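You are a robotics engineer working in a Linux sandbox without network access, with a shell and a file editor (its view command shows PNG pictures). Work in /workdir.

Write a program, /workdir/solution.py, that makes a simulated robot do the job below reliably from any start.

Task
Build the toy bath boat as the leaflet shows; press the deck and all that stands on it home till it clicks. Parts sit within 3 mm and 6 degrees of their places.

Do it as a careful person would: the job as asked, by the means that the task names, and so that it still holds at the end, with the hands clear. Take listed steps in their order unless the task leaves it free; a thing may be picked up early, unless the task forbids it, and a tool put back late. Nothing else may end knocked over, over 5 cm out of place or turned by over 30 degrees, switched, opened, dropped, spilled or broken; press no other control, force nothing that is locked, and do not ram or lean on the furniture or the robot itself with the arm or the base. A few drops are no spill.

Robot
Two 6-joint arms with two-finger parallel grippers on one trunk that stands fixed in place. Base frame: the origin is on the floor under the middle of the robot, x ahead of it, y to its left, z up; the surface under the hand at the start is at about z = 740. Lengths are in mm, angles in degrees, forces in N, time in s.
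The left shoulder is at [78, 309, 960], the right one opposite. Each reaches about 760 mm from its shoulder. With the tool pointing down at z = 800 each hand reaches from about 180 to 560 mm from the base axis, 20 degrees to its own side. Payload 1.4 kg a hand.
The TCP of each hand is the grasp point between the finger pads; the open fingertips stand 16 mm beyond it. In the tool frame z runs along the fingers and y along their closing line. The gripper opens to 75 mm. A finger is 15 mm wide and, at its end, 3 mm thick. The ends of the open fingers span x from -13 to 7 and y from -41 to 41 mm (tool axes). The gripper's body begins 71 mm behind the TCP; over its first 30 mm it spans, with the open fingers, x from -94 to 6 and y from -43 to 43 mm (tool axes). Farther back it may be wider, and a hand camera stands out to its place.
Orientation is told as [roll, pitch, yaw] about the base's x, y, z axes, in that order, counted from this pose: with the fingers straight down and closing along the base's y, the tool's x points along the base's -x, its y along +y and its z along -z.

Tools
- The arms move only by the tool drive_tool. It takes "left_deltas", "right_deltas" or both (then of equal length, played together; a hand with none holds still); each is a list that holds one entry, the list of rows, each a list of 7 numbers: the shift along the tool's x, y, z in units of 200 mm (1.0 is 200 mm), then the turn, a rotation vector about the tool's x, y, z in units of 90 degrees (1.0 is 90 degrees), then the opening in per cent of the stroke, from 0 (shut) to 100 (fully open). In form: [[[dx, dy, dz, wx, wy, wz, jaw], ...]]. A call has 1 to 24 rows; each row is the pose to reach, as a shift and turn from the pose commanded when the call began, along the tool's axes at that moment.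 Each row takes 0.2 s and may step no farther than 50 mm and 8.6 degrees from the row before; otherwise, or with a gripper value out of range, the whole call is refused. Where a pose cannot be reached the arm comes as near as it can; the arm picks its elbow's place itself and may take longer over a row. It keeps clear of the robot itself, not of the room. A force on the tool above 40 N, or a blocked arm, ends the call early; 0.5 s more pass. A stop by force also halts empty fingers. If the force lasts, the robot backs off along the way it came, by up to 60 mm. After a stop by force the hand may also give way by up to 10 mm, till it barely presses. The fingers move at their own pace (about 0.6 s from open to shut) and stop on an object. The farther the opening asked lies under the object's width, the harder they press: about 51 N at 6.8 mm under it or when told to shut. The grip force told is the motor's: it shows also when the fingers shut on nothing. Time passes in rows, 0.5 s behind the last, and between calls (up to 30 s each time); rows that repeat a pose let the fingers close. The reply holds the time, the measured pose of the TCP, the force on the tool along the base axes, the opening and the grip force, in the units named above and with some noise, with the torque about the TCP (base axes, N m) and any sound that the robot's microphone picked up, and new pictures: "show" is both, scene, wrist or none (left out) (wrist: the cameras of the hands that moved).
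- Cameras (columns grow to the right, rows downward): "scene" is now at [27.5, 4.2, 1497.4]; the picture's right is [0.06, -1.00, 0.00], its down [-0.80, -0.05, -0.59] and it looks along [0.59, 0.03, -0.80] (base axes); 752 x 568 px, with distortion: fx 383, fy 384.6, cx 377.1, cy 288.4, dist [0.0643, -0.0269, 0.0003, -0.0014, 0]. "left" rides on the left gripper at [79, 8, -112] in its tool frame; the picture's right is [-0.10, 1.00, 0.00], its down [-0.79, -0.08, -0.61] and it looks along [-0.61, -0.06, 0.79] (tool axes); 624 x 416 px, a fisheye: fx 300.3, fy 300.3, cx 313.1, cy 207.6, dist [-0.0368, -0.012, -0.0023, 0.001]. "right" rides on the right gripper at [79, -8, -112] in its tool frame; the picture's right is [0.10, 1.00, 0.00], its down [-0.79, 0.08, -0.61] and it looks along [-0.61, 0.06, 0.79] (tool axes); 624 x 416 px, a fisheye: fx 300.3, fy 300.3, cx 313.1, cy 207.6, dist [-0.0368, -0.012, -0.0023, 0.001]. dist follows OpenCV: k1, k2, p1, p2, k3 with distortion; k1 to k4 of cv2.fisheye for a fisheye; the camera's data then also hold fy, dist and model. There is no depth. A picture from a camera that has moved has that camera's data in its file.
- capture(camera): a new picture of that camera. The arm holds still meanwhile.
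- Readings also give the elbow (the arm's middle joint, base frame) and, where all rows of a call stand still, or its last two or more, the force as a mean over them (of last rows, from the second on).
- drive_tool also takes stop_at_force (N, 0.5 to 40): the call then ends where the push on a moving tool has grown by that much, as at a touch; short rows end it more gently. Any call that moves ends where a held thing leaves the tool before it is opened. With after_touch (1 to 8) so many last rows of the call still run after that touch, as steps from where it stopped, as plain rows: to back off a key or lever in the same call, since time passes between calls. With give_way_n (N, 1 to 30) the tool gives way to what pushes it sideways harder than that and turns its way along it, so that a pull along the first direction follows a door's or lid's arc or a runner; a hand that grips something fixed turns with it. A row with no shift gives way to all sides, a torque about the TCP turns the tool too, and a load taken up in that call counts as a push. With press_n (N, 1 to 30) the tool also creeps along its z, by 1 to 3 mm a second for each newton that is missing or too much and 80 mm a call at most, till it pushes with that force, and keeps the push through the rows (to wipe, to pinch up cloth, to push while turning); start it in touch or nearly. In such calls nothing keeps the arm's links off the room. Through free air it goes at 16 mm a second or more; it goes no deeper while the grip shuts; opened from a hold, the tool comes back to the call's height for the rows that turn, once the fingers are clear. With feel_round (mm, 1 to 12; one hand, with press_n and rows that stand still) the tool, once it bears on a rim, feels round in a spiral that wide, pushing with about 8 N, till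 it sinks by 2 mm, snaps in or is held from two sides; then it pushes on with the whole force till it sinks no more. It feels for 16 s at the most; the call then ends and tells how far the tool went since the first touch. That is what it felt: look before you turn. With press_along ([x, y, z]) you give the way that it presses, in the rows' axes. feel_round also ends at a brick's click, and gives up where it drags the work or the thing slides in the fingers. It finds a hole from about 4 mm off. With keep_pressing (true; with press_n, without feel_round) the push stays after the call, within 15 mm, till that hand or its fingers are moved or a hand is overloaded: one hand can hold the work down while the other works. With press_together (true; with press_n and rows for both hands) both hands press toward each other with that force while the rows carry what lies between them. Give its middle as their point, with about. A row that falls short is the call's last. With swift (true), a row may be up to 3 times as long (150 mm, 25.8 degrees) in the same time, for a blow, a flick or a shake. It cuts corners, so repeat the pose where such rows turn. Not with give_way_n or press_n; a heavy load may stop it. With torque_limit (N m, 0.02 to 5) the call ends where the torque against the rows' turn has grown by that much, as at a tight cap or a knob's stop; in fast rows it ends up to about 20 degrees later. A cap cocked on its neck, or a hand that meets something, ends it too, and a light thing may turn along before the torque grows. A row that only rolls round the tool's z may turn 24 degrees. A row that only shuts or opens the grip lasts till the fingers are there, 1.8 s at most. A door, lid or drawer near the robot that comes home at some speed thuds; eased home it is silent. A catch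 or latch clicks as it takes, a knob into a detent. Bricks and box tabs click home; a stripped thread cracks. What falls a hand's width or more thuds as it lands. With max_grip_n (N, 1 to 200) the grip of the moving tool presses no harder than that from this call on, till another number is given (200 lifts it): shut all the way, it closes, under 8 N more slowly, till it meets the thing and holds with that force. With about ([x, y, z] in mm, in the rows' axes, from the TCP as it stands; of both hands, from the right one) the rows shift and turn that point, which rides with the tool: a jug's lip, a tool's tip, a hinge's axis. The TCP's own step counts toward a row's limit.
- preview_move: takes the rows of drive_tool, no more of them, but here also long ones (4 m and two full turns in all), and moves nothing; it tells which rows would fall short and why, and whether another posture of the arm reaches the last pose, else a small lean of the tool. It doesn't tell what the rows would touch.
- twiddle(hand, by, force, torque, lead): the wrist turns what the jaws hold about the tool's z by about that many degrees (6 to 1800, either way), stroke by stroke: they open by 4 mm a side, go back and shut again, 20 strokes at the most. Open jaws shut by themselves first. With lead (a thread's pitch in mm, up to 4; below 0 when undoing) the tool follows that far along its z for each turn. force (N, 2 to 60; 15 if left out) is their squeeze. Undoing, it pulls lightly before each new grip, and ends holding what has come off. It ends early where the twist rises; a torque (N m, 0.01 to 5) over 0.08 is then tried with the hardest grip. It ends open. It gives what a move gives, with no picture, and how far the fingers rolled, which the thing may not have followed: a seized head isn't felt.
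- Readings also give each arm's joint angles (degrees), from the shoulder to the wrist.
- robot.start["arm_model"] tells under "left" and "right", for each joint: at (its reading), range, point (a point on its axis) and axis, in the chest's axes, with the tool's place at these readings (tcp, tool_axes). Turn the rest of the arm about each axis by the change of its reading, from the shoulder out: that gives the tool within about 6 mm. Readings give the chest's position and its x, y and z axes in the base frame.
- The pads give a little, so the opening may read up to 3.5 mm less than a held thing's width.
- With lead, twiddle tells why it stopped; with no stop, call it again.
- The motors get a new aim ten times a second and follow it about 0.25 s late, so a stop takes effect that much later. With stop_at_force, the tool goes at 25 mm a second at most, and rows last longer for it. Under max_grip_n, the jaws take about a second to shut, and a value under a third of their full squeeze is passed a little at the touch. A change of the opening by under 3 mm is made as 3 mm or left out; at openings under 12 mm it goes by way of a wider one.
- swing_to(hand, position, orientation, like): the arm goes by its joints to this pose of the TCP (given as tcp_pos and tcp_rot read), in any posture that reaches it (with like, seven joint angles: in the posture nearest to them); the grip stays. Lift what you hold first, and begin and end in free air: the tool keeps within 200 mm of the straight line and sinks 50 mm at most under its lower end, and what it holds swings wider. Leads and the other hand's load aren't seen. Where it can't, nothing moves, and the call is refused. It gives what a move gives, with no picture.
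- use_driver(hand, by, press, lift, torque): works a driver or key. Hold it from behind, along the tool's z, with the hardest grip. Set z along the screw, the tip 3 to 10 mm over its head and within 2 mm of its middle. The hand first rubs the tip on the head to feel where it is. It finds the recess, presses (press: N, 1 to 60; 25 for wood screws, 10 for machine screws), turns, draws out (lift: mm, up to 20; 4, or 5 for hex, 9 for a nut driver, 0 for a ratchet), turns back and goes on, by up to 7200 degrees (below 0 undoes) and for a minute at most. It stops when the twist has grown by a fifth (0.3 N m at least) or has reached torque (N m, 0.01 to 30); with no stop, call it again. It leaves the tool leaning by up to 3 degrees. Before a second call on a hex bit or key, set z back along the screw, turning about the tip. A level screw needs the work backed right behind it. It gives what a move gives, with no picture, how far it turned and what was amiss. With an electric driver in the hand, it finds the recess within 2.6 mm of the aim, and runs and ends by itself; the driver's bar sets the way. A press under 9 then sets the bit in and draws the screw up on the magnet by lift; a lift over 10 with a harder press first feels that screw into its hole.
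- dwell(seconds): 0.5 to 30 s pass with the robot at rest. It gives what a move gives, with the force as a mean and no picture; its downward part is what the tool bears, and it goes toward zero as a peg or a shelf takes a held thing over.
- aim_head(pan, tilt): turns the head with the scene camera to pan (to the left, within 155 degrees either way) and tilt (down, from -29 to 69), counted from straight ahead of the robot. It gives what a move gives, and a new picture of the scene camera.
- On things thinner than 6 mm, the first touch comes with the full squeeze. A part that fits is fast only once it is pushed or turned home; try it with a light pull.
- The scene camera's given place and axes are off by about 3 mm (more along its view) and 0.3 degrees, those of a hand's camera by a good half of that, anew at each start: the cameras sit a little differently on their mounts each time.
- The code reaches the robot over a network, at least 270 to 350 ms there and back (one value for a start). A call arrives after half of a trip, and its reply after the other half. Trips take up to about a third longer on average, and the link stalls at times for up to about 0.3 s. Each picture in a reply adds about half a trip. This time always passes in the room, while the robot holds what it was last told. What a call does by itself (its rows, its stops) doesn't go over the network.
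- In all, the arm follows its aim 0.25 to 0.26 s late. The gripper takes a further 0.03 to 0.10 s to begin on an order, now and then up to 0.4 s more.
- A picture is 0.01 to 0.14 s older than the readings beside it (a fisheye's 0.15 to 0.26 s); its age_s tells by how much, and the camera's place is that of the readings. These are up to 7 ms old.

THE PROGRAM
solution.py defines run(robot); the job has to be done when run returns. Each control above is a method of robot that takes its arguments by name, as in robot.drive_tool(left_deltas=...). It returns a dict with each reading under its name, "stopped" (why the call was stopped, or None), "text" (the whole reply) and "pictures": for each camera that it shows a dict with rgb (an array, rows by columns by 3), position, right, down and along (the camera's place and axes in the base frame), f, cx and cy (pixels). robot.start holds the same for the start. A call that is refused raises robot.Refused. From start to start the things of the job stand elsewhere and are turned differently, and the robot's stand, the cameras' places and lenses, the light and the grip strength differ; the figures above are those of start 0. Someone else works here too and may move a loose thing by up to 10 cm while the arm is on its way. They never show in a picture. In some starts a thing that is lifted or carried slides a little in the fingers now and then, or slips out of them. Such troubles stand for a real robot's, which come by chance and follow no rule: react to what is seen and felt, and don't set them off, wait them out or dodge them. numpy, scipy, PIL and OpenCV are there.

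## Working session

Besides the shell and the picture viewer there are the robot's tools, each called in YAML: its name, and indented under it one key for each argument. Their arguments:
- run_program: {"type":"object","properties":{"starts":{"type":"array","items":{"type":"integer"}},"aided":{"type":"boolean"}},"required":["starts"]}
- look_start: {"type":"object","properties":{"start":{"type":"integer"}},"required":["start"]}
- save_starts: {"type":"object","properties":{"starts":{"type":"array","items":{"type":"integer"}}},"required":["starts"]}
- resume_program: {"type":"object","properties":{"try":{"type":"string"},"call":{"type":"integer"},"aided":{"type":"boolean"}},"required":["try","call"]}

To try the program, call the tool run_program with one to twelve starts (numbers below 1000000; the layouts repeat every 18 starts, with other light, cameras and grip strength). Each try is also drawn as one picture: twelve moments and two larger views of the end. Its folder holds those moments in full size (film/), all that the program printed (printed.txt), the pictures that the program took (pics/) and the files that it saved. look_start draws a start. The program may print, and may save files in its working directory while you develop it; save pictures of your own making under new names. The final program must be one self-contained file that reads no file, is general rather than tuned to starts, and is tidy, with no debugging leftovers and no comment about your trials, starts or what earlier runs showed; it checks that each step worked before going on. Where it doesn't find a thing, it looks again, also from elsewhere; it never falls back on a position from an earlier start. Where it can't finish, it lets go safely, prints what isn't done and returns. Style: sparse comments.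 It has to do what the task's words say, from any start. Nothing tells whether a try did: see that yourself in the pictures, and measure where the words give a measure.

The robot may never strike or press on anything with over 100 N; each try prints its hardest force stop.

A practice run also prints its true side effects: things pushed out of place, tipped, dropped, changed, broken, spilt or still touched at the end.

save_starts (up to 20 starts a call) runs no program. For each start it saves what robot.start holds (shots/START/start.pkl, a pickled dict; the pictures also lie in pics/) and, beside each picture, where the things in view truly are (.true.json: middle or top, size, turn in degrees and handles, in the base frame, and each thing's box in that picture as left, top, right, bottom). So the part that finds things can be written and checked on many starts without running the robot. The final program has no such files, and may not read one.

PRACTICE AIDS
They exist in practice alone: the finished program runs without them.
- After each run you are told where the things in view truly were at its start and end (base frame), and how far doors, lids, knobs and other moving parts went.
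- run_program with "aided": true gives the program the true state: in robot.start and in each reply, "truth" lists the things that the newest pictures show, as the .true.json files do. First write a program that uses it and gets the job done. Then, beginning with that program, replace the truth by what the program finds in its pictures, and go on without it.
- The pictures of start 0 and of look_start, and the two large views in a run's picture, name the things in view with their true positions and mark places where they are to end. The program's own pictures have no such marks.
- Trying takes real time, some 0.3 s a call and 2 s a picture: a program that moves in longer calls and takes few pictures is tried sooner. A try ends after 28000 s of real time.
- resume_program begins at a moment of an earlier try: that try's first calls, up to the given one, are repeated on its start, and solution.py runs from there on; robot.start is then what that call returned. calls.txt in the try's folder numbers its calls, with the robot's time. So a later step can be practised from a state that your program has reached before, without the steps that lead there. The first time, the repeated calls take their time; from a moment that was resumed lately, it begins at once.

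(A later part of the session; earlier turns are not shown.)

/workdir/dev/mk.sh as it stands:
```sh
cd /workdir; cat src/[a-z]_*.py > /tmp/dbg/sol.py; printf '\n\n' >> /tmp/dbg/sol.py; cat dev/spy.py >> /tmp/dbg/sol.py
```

```bash
cd /workdir && cat src/f_find.py src/g_rig.py
```

```text
# ---------------------------------------------------------------- finding parts

Sighting = collections.namedtuple("Sighting", "score T")
FOUND = 0.3
NARROWEST, TABLE_FRONT = 290.0, 210.0
OPPONENTS = np.array([[1, -1, 0] / np.sqrt(2), [1, 1, -2] / np.sqrt(6)], np.float32).T


def hue_and_saturation(rgb):
    c = rgb @ OPPONENTS
    return np.degrees(np.arctan2(c[..., 1], c[..., 0])), np.linalg.norm(c, axis=-1) / (rgb.mean(-1) + 0.1)


def likeness(relative, close):
    """For each paint, on faces that look up and on those that don't, how much each pixel is like it, from -1 to 1."""
    hue, saturation = hue_and_saturation(relative)
    light, grey = relative.mean(-1), ramp(saturation, 0.3, 0.16)
    bright, dark = grey * ramp(light, 1.03, 1.2), ramp(light, 0.8, 0.52)
    maps = {}
    for paint, colour in COLOURS.items():
        own_hue, own_saturation = hue_and_saturation(np.array(colour))
        maps[paint] = [ramp(saturation / (own_saturation + 1e-6), 0.15, 0.6) * ramp(np.abs(wrap(hue - own_hue)), 24, 12)] * 2
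    maps["table"] = [grey * ramp(light, 0.4, 0.55) * ramp(light, 1.3, 1.15)] * 2
    maps["white"] = [bright, (bright + grey * ramp(light, 0.5, 0.7)) / 2]
    # From close by, the top of steel may mirror the dark hand.
    maps["steel"] = [0.65 * grey * (1.0 if close else ramp(light, 0.75, 0.95)), grey * ramp(light, 0.95, 0.75) * ramp(light, 0.3, 0.45)]
    maps["black"], maps["glass"] = [grey * dark] * 2, [0.5 + dark / 2] * 2
    return [(2 * m - 1).astype(np.float32) for paint in PAINTS for m in maps[paint]]


def grid(centre, stride, half):
    steps = np.arange(-half, half + 1) * stride
    return (np.stack(np.meshgrid(steps, steps), -1) + centre).astype(np.float32)


def sample(image, uv):
    return cv2.remap(image.astype(np.float32), uv, None, cv2.INTER_LINEAR)


def beside(template, stride):
    """How many pixels each cell of a template lies outside its shape."""
    return cv2.distanceTransform((template < 0).astype(np.uint8), cv2.DIST_L2, 3) * stride


def table_side(view, side):
    """How far the table reaches to one side: up to the first step in colour that runs all along it."""
    ys = np.arange(NARROWEST, 700.0, 5.0)
    X = np.stack(np.broadcast_arrays(np.arange(280.0, 760.0, 8.0)[:, None], side * ys, TABLE), -1)
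    colours = np.log(sample(view.image, view.project(X).astype(np.float32)) + 0.02)
    steps = np.percentile(np.linalg.norm(colours[:, 4:] - colours[:, :-4], axis=2), 20, axis=0)
    return ys[2:-2][steps > 0.08].min(initial=ys[-1])


class Finder:
    """Finds a part in what the known ones leave unexplained of a picture: first by its colours, then by its edges."""

    def __init__(self, view, known, kind, shape):
        self.view, self.known, self.kind, self.shape = copy.copy(view), known, kind, shape
        self.view.frame = Frame(view.frame.world())
        uv = np.stack(np.meshgrid(np.arange(0, view.size[0], 2), np.arange(0, view.size[1], 2)), -1).reshape(-1, 2) + 0.5
        X = view.on_level(uv, TABLE)
        depth, paint, _ = view.cast(known, uv)
        self.table = self._mask((X[:, 0] > TABLE_FRONT - 5) & (np.hypot(X[:, 0] - 60, np.abs(X[:, 1]) - 300) < 830) & (np.abs(X[:, 1]) < 760), 0)
        self.free = ~self._mask(np.isfinite(view.cast(view.blockers, uv)[0]) | ~view.shows(uv), 4)
        self.relative = view.image / self._bare_table(self.free & self.table & ~self._mask(np.isfinite(depth), 2))
        maps = likeness(self.relative, view.lens.fisheye)
        for k in np.unique(paint[np.isfinite(depth)]):
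            explained = (np.maximum(maps[2 * k], maps[2 * k + 1]) > -0.7) | (self.relative.mean(-1) < 0.3)
            self.free &= ~(self._mask(paint == k, 2 if view.lens.fisheye else 1) & explained)
        self.maps = [m * self.free for m in maps]

    def _mask(self, cells, grow):
        mask = cv2.resize(cells.reshape(self.view.size[1] // 2, -1).astype(np.uint8), tuple(self.view.size), interpolation=cv2.INTER_NEAREST)
        return cv2.dilate(mask, np.ones((2 * grow + 1,) * 2, np.uint8)) > 0

    def _bare_table(self, clear):
        """The picture as it would be with nothing on the table: its light, shade and tint."""
        image, clear = self.view.image[::4, ::4], clear[::4, ::4]
        bare = np.ones_like(image)
        for blur, tolerance in ((25, 0.45), (14, 0.25), (8, 0.14)):
            relative = image / bare
            weight = (clear & (np.abs(relative.mean(-1) - 1) < tolerance) & (hue_and_saturation(relative)[1] < 0.13)).astype(np.float32)
            total = cv2.GaussianBlur(image * weight[..., None], (0, 0), blur) + 0.02 * bare
            bare = total / (cv2.GaussianBlur(weight, (0, 0), blur)[..., None] + 0.02)
        return cv2.resize(bare, tuple(self.view.size))

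    def _scale(self, X):
        return self.view.lens.f[0] / np.linalg.norm(X - self.view.frame.base[:3, 3]) * (1 if self.view.lens.fisheye else 1.1)

    def _render(self, T, rays):
        """Which of the maps each ray should agree with (-1 beside the shape), and the surface's normal."""
        eye = inv(T) @ self.view.frame.base
        depth, paint, normal = self.shape.cast(eye[:3, 3], rays.reshape(-1, 3) @ eye[:3, :3].T)
        normal = normal @ T[:3, :3].T
        return np.where(np.isfinite(depth), 2 * paint + (normal[:, 2] < 0.6), -1).reshape(rays.shape[:2]), normal.reshape(rays.shape)

    def _patch(self, T, cells):
        """A grid of pixels round the shape, and its step."""
        middle = apply(T, self.shape.middle)
        radius = self.shape.radius * self._scale(middle)
        stride = max(radius / cells, 0.6)
        return grid(self.view.project(middle), stride, int((1.3 * radius + 6) / stride)), stride

    def _sharp_spots(self):
        """Where the bare table is broken by edges too sharp for shadows."""
        light = cv2.GaussianBlur(self.relative.mean(-1), (0, 0), 0.8)
        slope = np.hypot(cv2.Sobel(light, -1, 1, 0), cv2.Sobel(light, -1, 0, 1)) / 8 / cv2.GaussianBlur(light, (0, 0), 6)
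        marks = (slope > 0.04) & (cv2.erode(self.free.astype(np.uint8), np.ones((7, 7), np.uint8)) > 0)
        marks = cv2.morphologyEx(marks.astype(np.uint8), cv2.MORPH_CLOSE, np.ones((9, 9) if self.view.lens.fisheye else (3, 3), np.uint8))
        return cv2.morphologyEx(marks, cv2.MORPH_OPEN, np.ones((3, 3), np.uint8)) > 0

    def seeds(self):
        """The middles of the patches that have the part's main colour and about its size; black ones may run into a shadow."""
        paint, seeds = self.shape.paints[np.argmax(self.shape.balls[:, 3] * (self.shape.paints != STEEL))], []
        for level in (0.1, 0.95) if paint == BLACK else (0.1,):
            marks = (self._sharp_spots() if paint == STEEL else self.maps[2 * paint] > level) & self.table
            _, _, stats, centres = cv2.connectedComponentsWithStats(marks.astype(np.uint8))
            for (_, _, width, height, area), centre in zip(stats[1:], centres[1:]):
                scale = self._scale(self.view.on_level(centre, TABLE + 10))
                share, span = area / scale ** 2 / self.shape.area, np.hypot(width, height) / scale / (2.4 * self.shape.radius)
                if 0.07 < share < 3.5 and area > 5 and all(np.linalg.norm(centre - other) > 4 * scale for _, other in seeds):
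                    seeds.append((abs(np.log(share / (1.1 if paint == STEEL else 0.7))) + 1.5 * max(0.0, np.log(span)), centre))
        return [centre for _, centre in sorted(seeds, key=lambda seed: seed[0])[:16]]

    def slide(self, turns, centre, cells, play):
        """For each way of lying, the place near a pixel where the shape covers most of its colours; the best first."""
        shape, view = self.shape, self.view
        radius = shape.radius * self._scale(view.on_level(centre, TABLE + 10))
        stride = max(radius / cells, 0.8)
        half, play = int(1.3 * radius / stride) + 1, int(play * radius / stride) + 2
        rays, window = view.lens.rays(grid(centre, stride, half)), grid(centre, stride, half + play)
        maps = functools.lru_cache(None)(lambda k: sample(cv2.blur(self.maps[k], (int(stride) // 2 * 2 + 1,) * 2), window))
        results = []
        for R in turns:
            level = apply(resting(shape, R, np.zeros(2)), shape.middle)[2]
            template = self._render(resting(shape, R, view.on_level(centre, level)), rays)[0]
            total = sum(cv2.matchTemplate(maps(k), (template == k).astype(np.float32), cv2.TM_CCORR) for k in np.unique(template) if k >= 0)
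            if np.ndim(total):
                v, u = np.unravel_index(total.argmax(), total.shape)
                results.append(Sighting(total.max(), resting(shape, R, view.on_level(centre + (np.array([u, v]) - play) * stride, level))))
        return sorted(results, key=lambda sighting: -sighting.score)

    def refine(self, T, reach=0):
        """Fits the edges from a rough pose, and rates the result by them, by its colours and by the bare table round it."""
        probe = Part(self.kind, Belief())
        probe.shape, belief = self.shape, probe.frame.belief
        probe.lay(T, 4 + reach / 2, 8)
        outline, prior = Outline(self.view, probe, self.known), belief.x.copy()
        if reach and len(outline.points) >= 4:
            belief.slide([(outline, outline.search(reach, 1.0)[0])], prior)
        outline = belief.fit([(self.view, probe)], self.known, (4, 2.5, 2) if self.view.lens.fisheye else (2, 1.5), prior)[0][0]
        uv, stride = self._patch(probe.T, 35)
        template, free = self._render(probe.T, self.view.lens.rays(uv))[0], sample(self.free, uv) > 0.9
        inside, distance = (template >= 0) & free, beside(template, stride)
        rim = (distance > 1.5) & (distance < 3.5 + stride + self._scale(probe.middle)) & free
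        shadow = self.kind == "ballast" and any(clearance(self.shape, probe.T, other.shape, other.T, 0) < -2 for other in self.known)
        if inside.sum() <= 0.3 * (template >= 0).sum() or shadow or probe.middle[0] < TABLE_FRONT:
            return Sighting(0.0, probe.T)
        fill = sum(sample(self.maps[k], uv)[inside & (template == k)].sum() for k in np.unique(template[inside])) / inside.sum()
        bare = sample(self.maps[0], uv)[rim].sum() / (rim.sum() + 1e-6)
        return Sighting(outline.support(0.7) * ramp(fill, -0.5, 0.5) * (0.25 + 0.75 * ramp(bare, -0.4, 0.8)), probe.T)

    def on_peg(self, T):
        """Rates a mast on a peg of the board; where its thin shaft hardly shows, its pale foot on the wood does."""
        foot = self.view.project(apply(T, [[(0, 0, z) for z in range(4, 14, 3)]])).astype(np.float32)
        colour = sample(self.relative, foot).mean((0, 1))
        before_wood = (self.view.cast(self.view.blockers + self.known, foot[0])[1] == WOOD).all()
        pale = before_wood * ramp(hue_and_saturation(colour)[1], 0.32, 0.18) * ramp(colour.mean(), 0.5, 0.65)
        return max(self.refine(T, 6), Sighting(1.2 * FOUND * pale, T), key=lambda sighting: sighting.score)

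    def identify(self, centre, ways):
        """The poses that the part may have near a pixel."""
        symmetry, turns = KINDS[self.kind].symmetry, []
        for R in ways:
            period = 360 if abs(R[2, 2]) < 0.99 else 360 // symmetry if symmetry else 1
            turns += [rot("z", a) @ R for a in range(0, period, 10)]
        rough, chosen = self.slide(turns, centre, 13, 0.9), []
        for score, T in rough:
            if len(chosen) < 5 and score > 0.75 * rough[0].score and all(apart(self.kind, T, other) > 25 for other in chosen):
                chosen.append(T)
        for spins in ((-8, -4, 0, 4, 8), (-2, -1, 0, 1, 2)):
            closer = [self.slide([rot("z", a) @ T[:3, :3] for a in spins], self.view.project(apply(T, self.shape.middle)), 28, 0.2) for T in chosen]
            chosen = [found[0].T for found in closer if found]
        return [self.refine(T) for T in chosen] + (self.by_edges(centre, turns) if self.kind == "ballast" else [])

    def by_edges(self, centre, turns):
        """Steel has hardly a colour of its own; its edges tell better how it lies."""
        spot = self.view.on_level(centre, TABLE + 10)
        scale, guesses = self._scale(spot), [resting(self.shape, R, spot) for R in turns]
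        guesses.sort(key=lambda T: -Outline(self.view, Body(self.shape, Frame(T)), self.known).search(14 * scale, max(1, round(scale)))[1])
        return [self.refine(T, 14 * scale) for T in guesses[:4]]

    def decide(self, sightings, expected=None):
        """The best of rival poses; one that is turned as expected gives way only to a clearly better one."""
        best = max(sightings, key=lambda sighting: sighting.score, default=Sighting(0.0, None))
        rivals = [best] + [s for s in sightings if s.score > 0.7 * best.score and apart(self.kind, s.T, best.T) > 25
                           and np.linalg.norm(apply(s.T - best.T, self.shape.middle)) < self.shape.radius / 2]
        if len(rivals) < 2:
            return best
        favour = [0.7 if expected is not None and apart(self.kind, rival.T, expected) < 25 else 1.0 for rival in rivals]
        return rivals[np.argmin(self.misfits(rivals) * favour)]

    def misfits(self, rivals):
        """How badly each pose explains the pixels where the poses differ, under the light that suits it best."""
        uv, stride = self._patch(rivals[0].T, 70)
        rays, seen = self.view.lens.rays(uv), sample(self.relative, uv)
        drawn = [self._render(rival.T, rays) for rival in rivals]
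        near = (np.min([beside(template, stride) for template, _ in drawn], 0) < 5) & (sample(self.free, uv) > 0.9)
        plain, models = np.dstack([np.ones(near.shape), (uv - uv.mean((0, 1))) / np.ptp(uv[..., 0])]), []
        for template, normal in drawn:
            terms = [(template // 2 == paint)[..., None] * np.dstack([plain, normal, normal[..., 2] ** 2]) for paint in np.unique(self.shape.paints)]
            terms.append((template < 0)[..., None] * np.dstack([plain, np.exp(-beside(template, stride) / 4)]))
            terms = cv2.GaussianBlur(np.dstack(terms).astype(np.float32), (0, 0), 1.1 / stride)[near]
            models.append(terms @ np.linalg.solve(terms.T @ terms + 0.05 * np.eye(terms.shape[1]), terms.T @ seen[near]))
        weight = np.var(models, 0).sum(1)
        return np.array([((model - seen[near]) ** 2).sum(1) @ weight / rival.score for model, rival in zip(models, rivals)])


# ---------------------------------------------------------------- moving and looking

LEAD = np.r_[9.0, 9.0, 12.0, np.radians([1.5, 1.5, 1.5])]
HOVER = 35.0


class Setback(Exception):
    """Something did not go as planned; the job takes stock and tries again."""


class Rig:
    def __init__(self, robot):
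        self.robot, self.belief = robot, Belief()
        self.arms = [Arm(name, self.belief) for name in HANDS]
        self.head = Frame(np.eye(4), Frame(np.eye(4)), self.belief, self.belief.grow(spread(2, 2, 3.5, 0.3, 0.3, 0.3)))
        self.parts = [Part(kind, self.belief) for kind in ["hull"] + [step.kind for step in STEPS.values()] + ["board"]]
        self.hull, self.board = self.parts[0], self.parts[-1]
        self.snaps, self.pops, self.leaning = 0, 0, False
        self.note(robot.start)
        for arm in self.arms:
            arm.aim = arm.reading
            arm.mount.base = inv(arm.aim) @ camera_pose(robot.start["pictures"][arm.name])

    @property
    def known(self):
        return [part for part in self.parts if all(p.state != "lost" for p in self.parts if p.frame in part.frame.chain())]

    def carried(self, part):
        """A part and all that is fitted on it."""
        return [other for other in self.parts if part.frame in other.frame.chain()]

    def belied(self, part, least=SEEN):
        """Whether the last picture should have shown a part, with what is fitted on it, and did not."""
        return sum((other.support - least) * other.edges for other in self.carried(part) if other.support is not None) < 0

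    def note(self, reply):
        for arm in self.arms:
            arm.read(reading_pose(reply, arm.name))
            arm.width, arm.force = reply[arm.name + "_grip_width"], np.array(reply[arm.name + "_ft_force"])
            arm.angles = list(reply[arm.name + "_joint angles"])
        heard = "".join(line for line in reply.get("text", "").splitlines() if line.startswith("heard"))
        self.snaps, self.pops = self.snaps + heard.count("snap") + heard.count("click"), self.pops + heard.count("pop")
        self.leaning = "leant on" in reply.get("text", "")

    def drive(self, arm, aims, mm=40.0, degrees=7.0):
        """Plays commanded poses, in steps of at most that size, and slowly enough for the joints' offsets to keep up."""
        path, offsets = [arm.aim], [arm.offsets(arm.nearest(T)) for T in [arm.aim] + aims]
        for aim, change in zip(aims, np.abs(np.diff(offsets, axis=0)).max(1)):
            path += between(path[-1], aim, mm, degrees, change / 0.65)
        for first in range(1, len(path), 24):
            steps, lead = [inv(arm.aim) @ T for T in path[first:first + 24]], gap(arm.aim, arm.reading)
            rows = [np.r_[T[:3, 3] / 200, np.degrees(rotvec(T[:3, :3])) / 90, arm.jaw / OPEN * 100].tolist() for T in steps]
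            reply = self.robot.drive_tool(**{arm.name + "_deltas": [rows]}, max_grip_n=arm.squeeze, show="none")
            self.note(reply)
            arm.aim, arm.parked = path[first:first + 24][-1], False
            if reply["stopped"] or "out of reach" in reply["text"]:
                arm.aim, arm.adrift = arm.reading if reply["stopped"] else nudge(arm.reading, lead), True
                raise Setback(f"the {arm.name} arm stopped: {reply['stopped'] or 'out of reach'}")

    def set_jaws(self, arm, width, squeeze=None):
        arm.jaw, arm.squeeze = min(width, OPEN), squeeze or arm.squeeze
        for _ in range(4):
            before = arm.width
            with contextlib.suppress(Setback):
                self.drive(arm, [arm.aim] * 3)
                if abs(arm.width - before) < 0.4 or abs(arm.width - arm.jaw) < 1.5:
                    break

    def regain(self, arm):
        """After a stop only an absolute move tells again which pose is commanded."""
        if arm.adrift:
            turned = Rotation.from_matrix(arm.aim[:3, :3] @ TOOL_DOWN).as_euler("xyz", degrees=True)
            with contextlib.suppress(self.robot.Refused):
                reply = self.robot.swing_to(hand=arm.name, position=arm.aim[:3, 3].tolist(), orientation=turned.tolist(), like=arm.angles)
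                self.note(reply)
                arm.adrift = bool(reply["stopped"])

    def glide(self, arm, T, mm=15.0):
        """A short straight move to a true pose."""
        self.drive(arm, [arm.as_read(step) for step in between(arm.hand.T, T, mm, 5)], mm + 10)

    def lift(self, arm, height=HOVER):
        self.glide(arm, shifted(arm.hand.T, UP * height), 8)
        self.regain(arm)

    def settle(self, arm, T, tolerance=0.7, span=25.0, height=1.5, tries=8):
        """Corrects for the joints' friction until the tool, and what lies within span of it, is at T."""
        target = arm.as_read(T)
        for k in range(tries + 1):
            error = gap(target, arm.reading)
            miss = max(np.linalg.norm(error[:2]), abs(error[2]) * tolerance / height, np.linalg.norm(error[3:]) * span)
            if miss < tolerance * (1 + 0.08 * k) or k == tries or self.leaning:
                return miss
            lead = gap(arm.aim, target)
            lead = np.clip(lead + 0.6 * error, -LEAD, LEAD) if k or (np.abs(lead) < LEAD).all() else np.zeros(6)
            self.drive(arm, [arm.forward(arm.nearest(nudge(target, lead)))])

    def lower(self, arm, T):
        """Goes straight down toward T until it is there or something holds the tool up."""
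        target, stalls = arm.as_read(T), 0
        for _ in range(120):
            error, height = gap(target, arm.reading), arm.reading[2, 3]
            if -error[2] < 0.3 or height - arm.aim[2, 3] > (9 if stalls >= 2 else 17) or self.leaning:
                return
            step = np.r_[0.5 * error[:2], -min(2.0, 1.2 - error[2]), 0.3 * error[3:]]
            self.drive(arm, [arm.forward(arm.nearest(nudge(arm.aim, step)))])
            stalls = stalls + 1 if height - arm.reading[2, 3] < 0.25 * -step[2] else 0

    def press(self, arm, force):
        self.drive(arm, [arm.pushing(arm.reading, -UP * force)] * 2, 6, 2)

    def room(self, arm, T, limit, width=None, load=None, without=()):
        """The gap, up to the limit, between the arm with its hand at T and its load (shape, pose in the hand) and the parts."""
        movers = [(arm.shape(width), T)] + ([(load[0], T @ load[1])] if load else [])
        limit, forearm = min(limit, platform_gap(T) - 8), arm.forearm(T)
        for part in self.known:
            if part.state != "held" and part not in without:
                there = part.T
                limit = part.shape.distance(apply(inv(there), forearm), limit + LINK_RADIUS) - LINK_RADIUS
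                for shape, place in movers:
                    limit = clearance(shape, place, part.shape, there, limit)
        return limit

    def raised(self, arm, T, height, load):
        points = arm.shape().extremes if load is None else np.r_[arm.shape().extremes, apply(load[1], load[0].extremes)]
        for _ in range(2):
            T = arm.forward(arm.nearest(shifted(T, UP * max(0.0, TABLE + height - apply(T, points)[:, 2].min()))))
        return T

    def travel(self, arm, goal):
        """With the other arm aside, goes up, across by the joints and down, as low as the parts allow."""
        for other in self.arms:
            if other is not arm:
                self.park(other)
        self._travel(arm, goal)

    def _travel(self, arm, goal):
        load = (arm.load.shape, arm.load.frame.T) if arm.load else None
        routes, blind = [], len(self.known) < len(self.parts)
        for height in (45, 80, 125, 175, 210)[2 * blind:]:
            qa, qb = (arm.nearest(self.raised(arm, T, height, load)) for T in (arm.hand.T, goal))
            n = int(np.ceil(np.abs((qb - qa) * [1.6, 1.4, 1, 1, 1, 1]).max() / 6 + 1e-6))
            over = [self.raised(arm, arm.forward(qa + (qb - qa) * k / n), height, load) for k in range(n + 1)]
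            up, down = between(arm.hand.T, over[0], 25, 5), between(over[-1], goal, 25, 5)
            room = min(min(self.room(arm, T, 18, load=load) for T in over), min(self.room(arm, T, 2, load=load) for T in up + down) + 16)
            routes.append((room, up + over[1:] + down))
            if room >= 17.9:
                break
        self.drive(arm, [arm.as_read(T) for T in max(routes, key=lambda route: route[0])[1]], 48, 7.4)

    def park(self, arm):
        if not arm.parked:
            self._travel(arm, pose((200, 520 * arm.side, 985), rot("z", 58 * arm.side) @ TOOL_DOWN))
            self.regain(arm)
            arm.parked = True

    def view(self, arm=None):
        """A new picture from an arm's camera, or from the head's."""
        camera = arm.name if arm else "scene"
        picture = self.robot.capture(camera=camera)["pictures"][camera]
        if arm:
            arm.read(camera_pose(picture) @ inv(arm.mount.base))
        else:
            self.head.parent.base = camera_pose(picture)
        return View(picture, arm.mount if arm else self.head, [Body(a.shape(camera=a is not arm), a.hand) for a in self.arms])

    def calibrate_mount(self, arm):
        """Finds the camera's place on the hand from the outline of the open fingers."""
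        view = self.view(arm)
        view.blockers = []
        fingers = Body(gripper(round(arm.width, 1), arm.side, body=False, camera=False), arm.hand)
        _, self.belief.P = self.belief.fit([(view, fingers)], reaches=(10, 6, 4, 2, 2))

    def match(self, view, parts=None):
        """Fits parts to a picture; each one's support then tells whether it was where expected (None: not in sight)."""
        belief, bodies, close = self.belief, self.known, view.lens.fisheye
        prior, eye = belief.x.copy(), view.frame.world()[:3, 3]
        for part in parts or bodies:
            part.support = None
        outlines = [Outline(view, part, bodies) for part in parts or bodies if not close or np.linalg.norm(part.middle - eye) < 600]
        outlines = [outline for outline in outlines if outline.trust.sum() >= 5]
        shifts = []
        for outline in outlines:
            reach = min(3 * belief.doubt(view, outline.body) + 3, 70)
            shift, score = outline.search(reach, 2.0 if reach > 12 else 1.0)
            if score > (0.4 if outline.trust.mean() > 0.7 else 0.2):
                shifts.append((outline, shift))
        if shifts:
            belief.slide(shifts, prior)
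        seen = [outline.body for outline in outlines]
        for reaches in ((5, 3) if close else (2.5, 2), (2,)):
            if seen:
                outlines, P = belief.fit([(view, part) for part in seen], bodies, reaches, prior)
                for outline in outlines:
                    outline.body.support, outline.body.edges = outline.support(), outline.trust.sum()
                seen = [part for part in seen if part.support > SEEN]
        if seen:
            belief.P = P
        else:
            belief.x = prior

    def allow_slide(self, view, part):
        """Lets a held part lie elsewhere in the fingers if the picture is then clearly better explained."""
        belief, before, supports = self.belief, part.frame.T, []
        A = lever(before[:3, 3] - part.grasp.pad)
        x, P, slide = belief.x, belief.P, A @ spread(1.5, 0.1, 3, 0.3, 5, 0.3) @ A.T
        for share in (0, 1):
            belief.x, belief.P = x.copy(), P.copy()
            part.frame.loosen(share * slide)
            self.match(view, [part])
            supports.append(part.support or 0.0)
        belief.x, belief.P = x, P
        if supports[1] > supports[0] + 0.12:
            part.frame.loosen(slide)

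    def follow_wheels(self, view, axle):
        """The axle spins freely in its notches; takes the turn of its paddles that suits the picture."""
        def support(T):
            axle.frame.base = T
            return Outline(view, axle, self.known).match(2).support()

        axle.frame.base = max([axle.frame.base @ pose(R=rot("y", a)) for a in range(-20, 25, 5)], key=support)
        axle.frame.loosen(spread(0.1, 0.5, 0, 0, 3, 0))
        self.match(view, [axle])

    def look(self, arm):
        """Takes in a picture of a hand's camera; if nothing in it is where expected, another one, trusting the arm less."""
        for again in (True, False):
            view = self.view(arm)
            if arm.load:
                self.allow_slide(view, arm.load)
            x, P = self.belief.x.copy(), self.belief.P.copy()
            self.match(view)
            supports = [part.support for part in self.known if part.support is not None and part.state != "held"]
            if not again or max(supports, default=1) > 0.5:
                break
            self.belief.x, self.belief.P = x, P
            self.belief.fade(arm.rest, 1.0, spread(5, 5, 5, 1.2, 1.2, 1.2))
        for part in self.known:
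            if part.kind == "axle" and part.state == "fitted" and part.support is not None and part.support < 0.6:
                self.follow_wheels(view, part)
            elif part.state == "loose":
                part.frame.loosen(on_table(0.15, 0.15))
        return view
```

```bash
cd /workdir && cat dev/exp13.py; cat dev/t39.py; cat dev/t73.py; cat dev/fake.py; sh dev/mk.sh; for s in 54 69; do echo == $s; grep -n -i "bollard\|drop" runs/055_start$s/log.txt | tail -40 | cut -c1-220; done
```

```text
# stress: every part is dropped once while carried
RNG=np.random.default_rng(int(time.time()*1000)%100000); DROPPED=set(); ARMED={}
_pick=Job.pick
def pick2(self,part,move):
    _pick(self,part,move)
    last=move.goal[2,3]>TABLE+1 and part.kind!='axle' and self.fitted and np.linalg.norm(move.goal[:2,3]-self.rig.hull.middle[:2])<95
    if id(part) not in DROPPED and (last or part.kind in('hull','axle') or RNG.random()<.5): ARMED[move.arm.name]=part
Job.pick=pick2
_drive=Rig.drive
def drive2(self,arm,aims,mm=40.0,degrees=7.0):
    part=ARMED.pop(arm.name) if mm==48 and arm.name in ARMED else None
    if part is not None and part is arm.load:
        ks=[k for k in range(1,len(aims)-2) if part is self.hull or min(np.linalg.norm(T[:2,3]-self.hull.middle[:2]) for T in aims[k:k+3])>110+part.shape.radius]
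        if ks:
            k=RNG.choice(ks); DROPPED.add(id(part)); _drive(self,arm,aims[:k],mm,degrees); arm.jaw=min(OPEN,arm.width+14)
            _drive(self,arm,aims[k:k+2],mm,degrees); self.set_jaws(arm,min(OPEN,part.grasp.hold.width+25)); arm.jaw=0.0
            log('DROPPED',part.kind,self.robot.n,part.middle)
            raise Setback('fake slip of '+part.kind)
    return _drive(self,arm,aims,mm,degrees)
Rig.drive=drive2
def run(robot):
    job=Job(Spy(robot))
    if job.attempt(job.prepare) and job.attempt(job.moor):
        for name in STEPS:
            if STEPS[name].on in job.fitted and (name!='deck' or 'axle' in job.fitted) and not job.attempt(job.add,name): print('GAVE UP',name)
    job.attempt(job.free_hands)
    print('undone',[name for name in STEPS if name not in job.fitted or job.unclicked[name]])
from fake import *
kinds=[k for k in KINDS if k!='board']
for kind in kinds[int(sys.argv[1])::2]:
  for ri,Rr in enumerate(rests(kind)):
    if ri==0: continue
    res=[]; t=time.time()
    for trial,(xy,yaw) in enumerate((((470,-280),20),((560,150),110),((380,330),250))):
        job=world0(7); rig=job.rig; out=[]
        for p in rig.parts[1:]: p.state='lost'
        job.site=pose((328,0,TABLE),rot('z',180)); rig.hull.lay(job.site,1,1)
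        rig.board.lay(pose((650,-100,740),rot('z',80)),1,1)
        part=next(p for p in rig.parts if p.kind==kind); part.lay(resting(part.shape,rot('z',yaw)@Rr,np.array(xy,float)),1,1); part.fallen=True
        name=next((n for n in STEPS if STEPS[n].kind==kind),None); T=np.eye(4); n=name
        while n and n!='hull': T=pose(STEPS[n].place)@T; n=STEPS[n].on
        seat=job.site@T
        if name: job.fitted['hull']=rig.hull
        def pick(part,move):
            T=part.T@move.grasp.T; U=move.goal@move.grasp.T; out.append(f"{angle(T[:3,2],-UP):.0f}>{angle(U[:3,2],-UP):.0f}"+(f"p{list(PAD_POINTS).index(move.grasp.pad)}" if move.grasp.pad not in (DEEP,SHORT) else ''))
        def put(part,move): part.lay(resting(part.shape,part.shape.toppled(move.goal[:3,:3]),apply(move.goal,part.shape.middle)),1,1)
        def drag(part,pull): stroke=pull.stroke; out.append('DRAG'); part.lay(shifted(part.T,stroke*.85),1,1)
        job.pick,job.put,job.drag,job.scout.inspect=pick,put,drag,lambda p:None
        try:
            for _ in range(9):
                if part.upright and (not name or job.planner.fitting(part,seat)): break
                job.stage(part,seat)
            else: out.append('LOOP')
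        except Setback as e: out.append('FAIL')
        res.append(','.join(out))
    solution._print(kind,np.round(Rr[2],2),' | '.join(res),f'{time.time()-t:.0f}s',flush=True)
# far / awkward single parts, planned offline
from fake import *
def trial(kind,way,xy,yaw,layout=15,alone=True,site=False):
    job=world0(layout); rig=job.rig; out=[]
    job.site=pose((334,0,TABLE),rot('z',180)); rig.hull.lay(job.site,1,1); job.fitted['hull']=rig.hull
    part=next(p for p in rig.parts if p.kind==kind)
    for p in rig.parts[1:]:
        if p is not part and p.kind!='board' and (alone is True or p.kind not in alone): p.state='lost'
    if alone is True: rig.board.lay(pose((500,-560,740),rot('z',80)),1,1)
    part.lay(resting(part.shape,rot('z',yaw)@rests(kind)[way],np.array(xy,float)),1,1)
    name=next(n for n in STEPS if STEPS[n].kind==kind); T=np.eye(4); n=name
    while n!='hull': T=pose(STEPS[n].place)@T; n=STEPS[n].on
    seat=job.site@T
    def pick(part,move):
        T=part.T@move.grasp.T; U=move.goal@move.grasp.T; out.append(f"{part.kind[:4]}{angle(T[:3,2],-UP):.0f}>{angle(U[:3,2],-UP):.0f}"+(f"p{list(PAD_POINTS).index(move.grasp.pad)}" if move.grasp.pad not in (DEEP,SHORT) else '')+('ax' if move.grasp.hold.axis is UP else ''))
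    def put(part,move): part.lay(resting(part.shape,part.shape.toppled(move.goal[:3,:3]),apply(move.goal,part.shape.middle)),1,1)
    def drag(part,pull): out.append(f"D{'!'*int(pull.risky)}{angle(pull.T[:3,2],-UP):.0f}/{np.linalg.norm(pull.stroke):.0f}"); part.lay(shifted(part.T,pull.stroke*.85),1,1)
    job.pick,job.put,job.drag,job.scout.inspect=pick,put,drag,lambda p:None
    t=time.time()
    try:
        for _ in range(14):
            if not list(itertools.islice(job.planner.lookouts(part.middle,part.shape.radius,[part,rig.board]),1)): out.append('NOLOOK')
            if part.upright and job.planner.fitting(part,seat): break
            job.stage(part,seat)
        else: out.append('LOOP')
    except Setback as e: out.append('FAIL')
    solution._print(kind,way,xy,f'r={min(np.linalg.norm((np.r_[xy,0]-a.foot)[:2]) for a in rig.arms):.0f}',yaw,' '.join(out),f'{time.time()-t:.0f}s',flush=True)
if __name__=='__main__':
    solution._print([np.round(R[2],1) for R in rests('wheelhouse')])
    if sys.argv[1]=='0':
        trial('wheelhouse',2,(769,-50),213,alone=('roof','mast','beacon','pennant'))
        trial('wheelhouse',1,(769,-50),33,alone=('roof','mast','beacon','pennant'))
        for kind,way in (('wheelhouse',1),('stack',1),('bollard',0),('ring',0),('pennant',1)):
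            for xy in ((765,-60),(770,0)):
                trial(kind,way,xy,100)
    else:
        trial('bollard',1,(299,48),28); trial('bollard',1,(340,38),0); trial('bollard',1,(340,40),90); trial('beacon',1,(340,38),0)
        for kind,way in (('roof',0),('cabin',0),('ballast',0),('beacon',0),('axle',0),('deck',0)):
            for xy in ((765,-60),(770,0)):
                trial(kind,way,xy,100)
import sys; sys.path.insert(0,'/tmp/dbg'); import pickle,json,time
import sol as solution
from sol import *
solution.LOG=open('/dev/null','w')
class R: pass
def world(s):
    seed,s=divmod(s,1000); job=world0(s); rig=job.rig; rng=np.random.default_rng(seed*1000+s)
    for p in rig.known:
        if seed: p.lay(shifted(p.T,np.array([9.,0,0])),1.5,2)
    for p in rig.known if seed>1 else ():
        if p.kind in('board','mast'): continue
        for _ in range(30):
            T=resting(p.shape,rot('z',rng.uniform(0,360))@p.T[:3,:3],p.middle+np.r_[rng.uniform(-40,8),rng.uniform(-40,40),0])
            far=min(np.linalg.norm((apply(T,p.shape.middle)-a.foot)[:2]) for a in rig.arms)
            if far<740 and apply(T,p.shape.extremes)[:,0].min()>215 and all(clearance(p.shape,T,o.shape,o.T,16)>=16 for o in rig.known if o is not p): p.lay(T,1.5,2); break
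    return job
def world0(s):
    r=R(); r.start=pickle.load(open(f'/workdir/shots/{s}/start.pkl','rb')); r.Refused=KeyError
    job=Job(Spy(r)); T={}
    for c in ('scene','left','right'):
        tr=json.load(open(f'/workdir/shots/{s}/pics/000_{c}.true.json'))['things']
        for t in tr: T[(t['name'],tuple(t['centre']))]=t
    for t in T.values():
        if t['name'] in NAMES: next(p for p in job.rig.parts if p.kind==NAMES[t['name']] and p.state=='lost').lay(truth_pose(t),1.5,2)
        if t['name']=='white mast': M=rot('z',t['yaw']); job.rig.board.lay(pose(np.r_[t['centre'][:2],740]+M@[40.5,0,0],M),1,1)
    job.planner.sides=SIDES[s%18]
    return job
SIDES={0:(640,630),1:(590,690),2:(695,432),3:(695,490),4:(690,590),5:(592,690),6:(592,690),7:(542,695),8:(690,587),9:(640,635),10:(487,695),11:(690,587),12:(695,392),13:(592,690),14:(695,440),15:(690,587),16:(642,627),17:(695,332)}
if __name__=='__main__':
  for s in map(int,sys.argv[1:]):
    job=world(s); rig=job.rig; out=[]; lost=[p.kind for p in rig.parts if p.state=='lost']
    def pick(part,move):
        T=part.T@move.grasp.T; U=move.goal@move.grasp.T; job._t=f"{part.kind[:4]}:{move.arm.name[0]}{angle(T[:3,2],-UP):.0f}>{angle(U[:3,2],-UP):.0f}"+(f"p{list(PAD_POINTS).index(move.grasp.pad)}" if move.grasp.pad not in (DEEP,SHORT) else '')+(f"h{[h is move.grasp.hold for h in KINDS[part.kind].holds].index(True)}" if move.grasp.hold.cost>1 else '')+f'({move.cost:.1f})'; part.origin=part.middle
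    def put(part,move,wary=True): y=apply(move.goal,part.shape.middle)[1]; out.append(job._t+(f'EDGE{min(job.planner.sides[0]-y,job.planner.sides[1]+y):.0f}' if min(job.planner.sides[0]-y,job.planner.sides[1]+y)<130 else '')); part.lay(resting(part.shape,part.shape.toppled(move.goal[:3,:3]),apply(move.goal,part.shape.middle)),1,1)
    def drag(part,pull): risky,_,arm,T,stroke=pull; out.append(f'DRAG{"!"*int(risky)}-{part.kind}:{arm.name[0]}{angle(T[:3,2],-UP):.0f}'); part.lay(shifted(part.T,stroke*.85),1,1)
    def fit(name,part,move): part.frame.reset(inv(job.fitted[STEPS[name].on].T)@move.goal,PLAY[0],job.fitted[STEPS[name].on].frame); part.state='fitted'; job.fitted[name]=part; out.append('+'+move.arm.name[0])
    def inspect(part):
        if not list(itertools.islice(job.planner.lookouts(part.middle,part.shape.radius,[part,rig.board]),1)): out.append('NOLOOK-'+part.kind)
    def find(kind):
        r=[p for p in rig.known if p.kind==kind and p.state=='loose']
        if not r: raise Setback('unknown')
        return r
    job.pick,job.put,job.drag,job.fit,job.scout.inspect,job.scout.find=pick,put,drag,fit,inspect,find
    t=time.time()
    for name in ['hull']+list(STEPS):
        try: job.moor() if name=='hull' else job.add(name)
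        except Setback as e:
            out.append(f'SETBACK({name} {e})')
            if name in('hull','deck','cabin','wheelhouse','roof','mast'): break
    solution._print(s,lost,' '.join(out),f'{time.time()-t:.0f}s',flush=True)
== 54
318:STEP starboard bollard call 530 t 993.6
320:INSPECT bollard call 531 [456.5 172.2 748. ]
322:  found 533 bollard [456.5 172.3 748. ] up [-0.  0. -1.] support 1.0  true-est [-5.5  1.7 -0. ] tilt 180 yaw 145.0/-84
323:PRINT Setback: there is no way to take the bollard
324:STEP starboard bollard call 535 t 1010.6
326:INSPECT bollard call 536 [456.5 172.3 748. ]
328:  found 538 bollard [456.5 172.2 748.1] up [-0.  0. -1.] support 1.0  true-est [-5.5  1.8 -0.1] tilt 180 yaw 145.0/-84
329:PRINT Setback: there is no way to take the bollard
330:STEP starboard bollard call 540 t 1028.2
332:INSPECT bollard call 541 [456.5 172.2 748.1]
334:  found 543 bollard [456.3 172.2 748.1] up [-0.  0. -1.] support 1.0  true-est [-5.3  1.8 -0.1] tilt 180 yaw 145.0/-84
335:PRINT Setback: there is no way to take the bollard
336:STEP starboard bollard call 545 t 1046.0
338:INSPECT bollard call 546 [456.3 172.2 748.1]
340:  found 548 bollard [456.4 172.3 748.1] up [-0.  0. -1.] support 1.0  true-est [-5.4  1.7 -0.1] tilt 180 yaw 145.0/-84
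341:PRINT Setback: there is no way to take the bollard
342:STEP starboard bollard call 550 t 1062.9
344:INSPECT bollard call 551 [456.4 172.3 748.1]
346:  found 553 bollard [456.5 172.3 748.1] up [-0.  0. -1.] support 1.0  true-est [-5.5  1.7 -0.1] tilt 180 yaw 145.0/-83
347:PRINT Setback: there is no way to take the bollard
348:STEP starboard bollard call 555 t 1079.9
350:INSPECT bollard call 556 [456.5 172.3 748.1]
352:  found 558 bollard [456.3 172.1 748.2] up [-0.  0. -1.] support 0.99  true-est [-5.3  1.9 -0.2] tilt 180 yaw 145.0/-83
353:PRINT Setback: there is no way to take the bollard
354:STEP starboard bollard call 560 t 1096.8
356:INSPECT bollard call 561 [456.3 172.1 748.2]
358:  found 563 bollard [456.4 172.2 748.2] up [-0.  0. -1.] support 1.0  true-est [-5.4  1.8 -0.2] tilt 180 yaw 145.0/-83
359:PRINT Setback: there is no way to take the bollard
360:PRINT GAVE UP starboard bollard
374:DROPPED ring 584 [447.9 176.  814.7]
413:DROPPED ring 654 [513.7 261.6 793.2]
468:DROPPED cabin 749 [310.2 201.3 880. ]
511:DROPPED stack 822 [ 383.3 -317.7  806.2]
607:DROPPED stack 997 [ 466.7 -399.3  883.7]
662:DROPPED wheelhouse 1098 [ 283.1 -180.8  797.5]
733:DROPPED roof 1220 [ 477.1 -112.3  849.4]
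776:DROPPED beacon 1286 [ 445.8 -142.7  849.1]
830:DROPPED mast 1402 [ 536.2 -201.5  828.1]
886:DROPPED pennant 1512 [ 667.6 -277.7  785.5]
943:PRINT undone ['starboard bollard']
== 69
437:  found 730 bollard [483.1 226.6 748.3] up [-0.  0. -1.] support 1.0  true-est [-6.1  4.4 -0.3] tilt 180 yaw -23.0/-80
438:PRINT Setback: there is no way to take the bollard
439:STEP starboard bollard call 732 t 1379.7
441:INSPECT bollard call 733 [483.1 226.6 748.3]
443:  found 735 bollard [482.9 226.7 748.4] up [-0.  0. -1.] support 1.0  true-est [-5.9  4.3 -0.4] tilt 180 yaw -23.0/-80
444:PRINT Setback: there is no way to take the bollard
445:STEP starboard bollard call 737 t 1395.1
447:INSPECT bollard call 738 [482.9 226.7 748.4]
449:  found 740 bollard [483.  227.2 748.4] up [-0.  0. -1.] support 1.0  true-est [-6.   3.8 -0.4] tilt 180 yaw -23.0/-80
450:PRINT Setback: there is no way to take the bollard
451:STEP starboard bollard call 742 t 1411.2
453:INSPECT bollard call 743 [483.  227.2 748.4]
455:  found 745 bollard [482.9 226.9 748.4] up [-0.  0. -1.] support 1.0  true-est [-5.9  4.1 -0.4] tilt 180 yaw -23.0/-80
456:PRINT Setback: there is no way to take the bollard
457:STEP starboard bollard call 747 t 1427.2
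459:INSPECT bollard call 748 [482.9 226.9 748.4]
461:  found 750 bollard [482.9 227.  748.5] up [-0.  0. -1.] support 1.0  true-est [-5.9  4.  -0.5] tilt 180 yaw -23.0/-80
462:PRINT Setback: there is no way to take the bollard
463:STEP starboard bollard call 752 t 1443.0
465:INSPECT bollard call 753 [482.9 227.  748.5]
467:  found 755 bollard [482.9 226.8 748.5] up [-0.  0. -1.] support 1.0  true-est [-5.9  4.2 -0.5] tilt 180 yaw -23.0/-80
468:PRINT Setback: there is no way to take the bollard
469:STEP starboard bollard call 757 t 1459.0
471:INSPECT bollard call 758 [482.9 226.8 748.5]
473:  found 760 bollard [482.9 226.7 748.5] up [-0.  0. -1.] support 1.0  true-est [-5.9  4.3 -0.5] tilt 180 yaw -23.0/-80
474:PRINT Setback: there is no way to take the bollard
475:STEP starboard bollard call 762 t 1475.0
477:INSPECT bollard call 763 [482.9 226.7 748.5]
479:  found 765 bollard [482.9 226.8 748.6] up [-0.  0. -1.] support 1.0  true-est [-5.9  4.2 -0.6] tilt 180 yaw -23.0/-80
480:PRINT Setback: there is no way to take the bollard
481:PRINT GAVE UP starboard bollard
495:DROPPED ring 790 [394.5 170.1 817.8]
560:DROPPED cabin 909 [ 545.5 -316.7  878. ]
658:DROPPED stack 1100 [ 668.2 -273.1  835.4]
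740:DROPPED wheelhouse 1265 [646.4 -19.8 828.8]
815:DROPPED mast 1401 [ 526.  -322.8  827.2]
851:DROPPED roof 1462 [ 518.5 -392.5  797.3]
893:DROPPED beacon 1533 [ 425.5 -163.6  847.3]
996:DROPPED pennant 1738 [ 342.3 -239.4  790.7]
1040:PRINT undone ['port bollard', 'starboard bollard']
```

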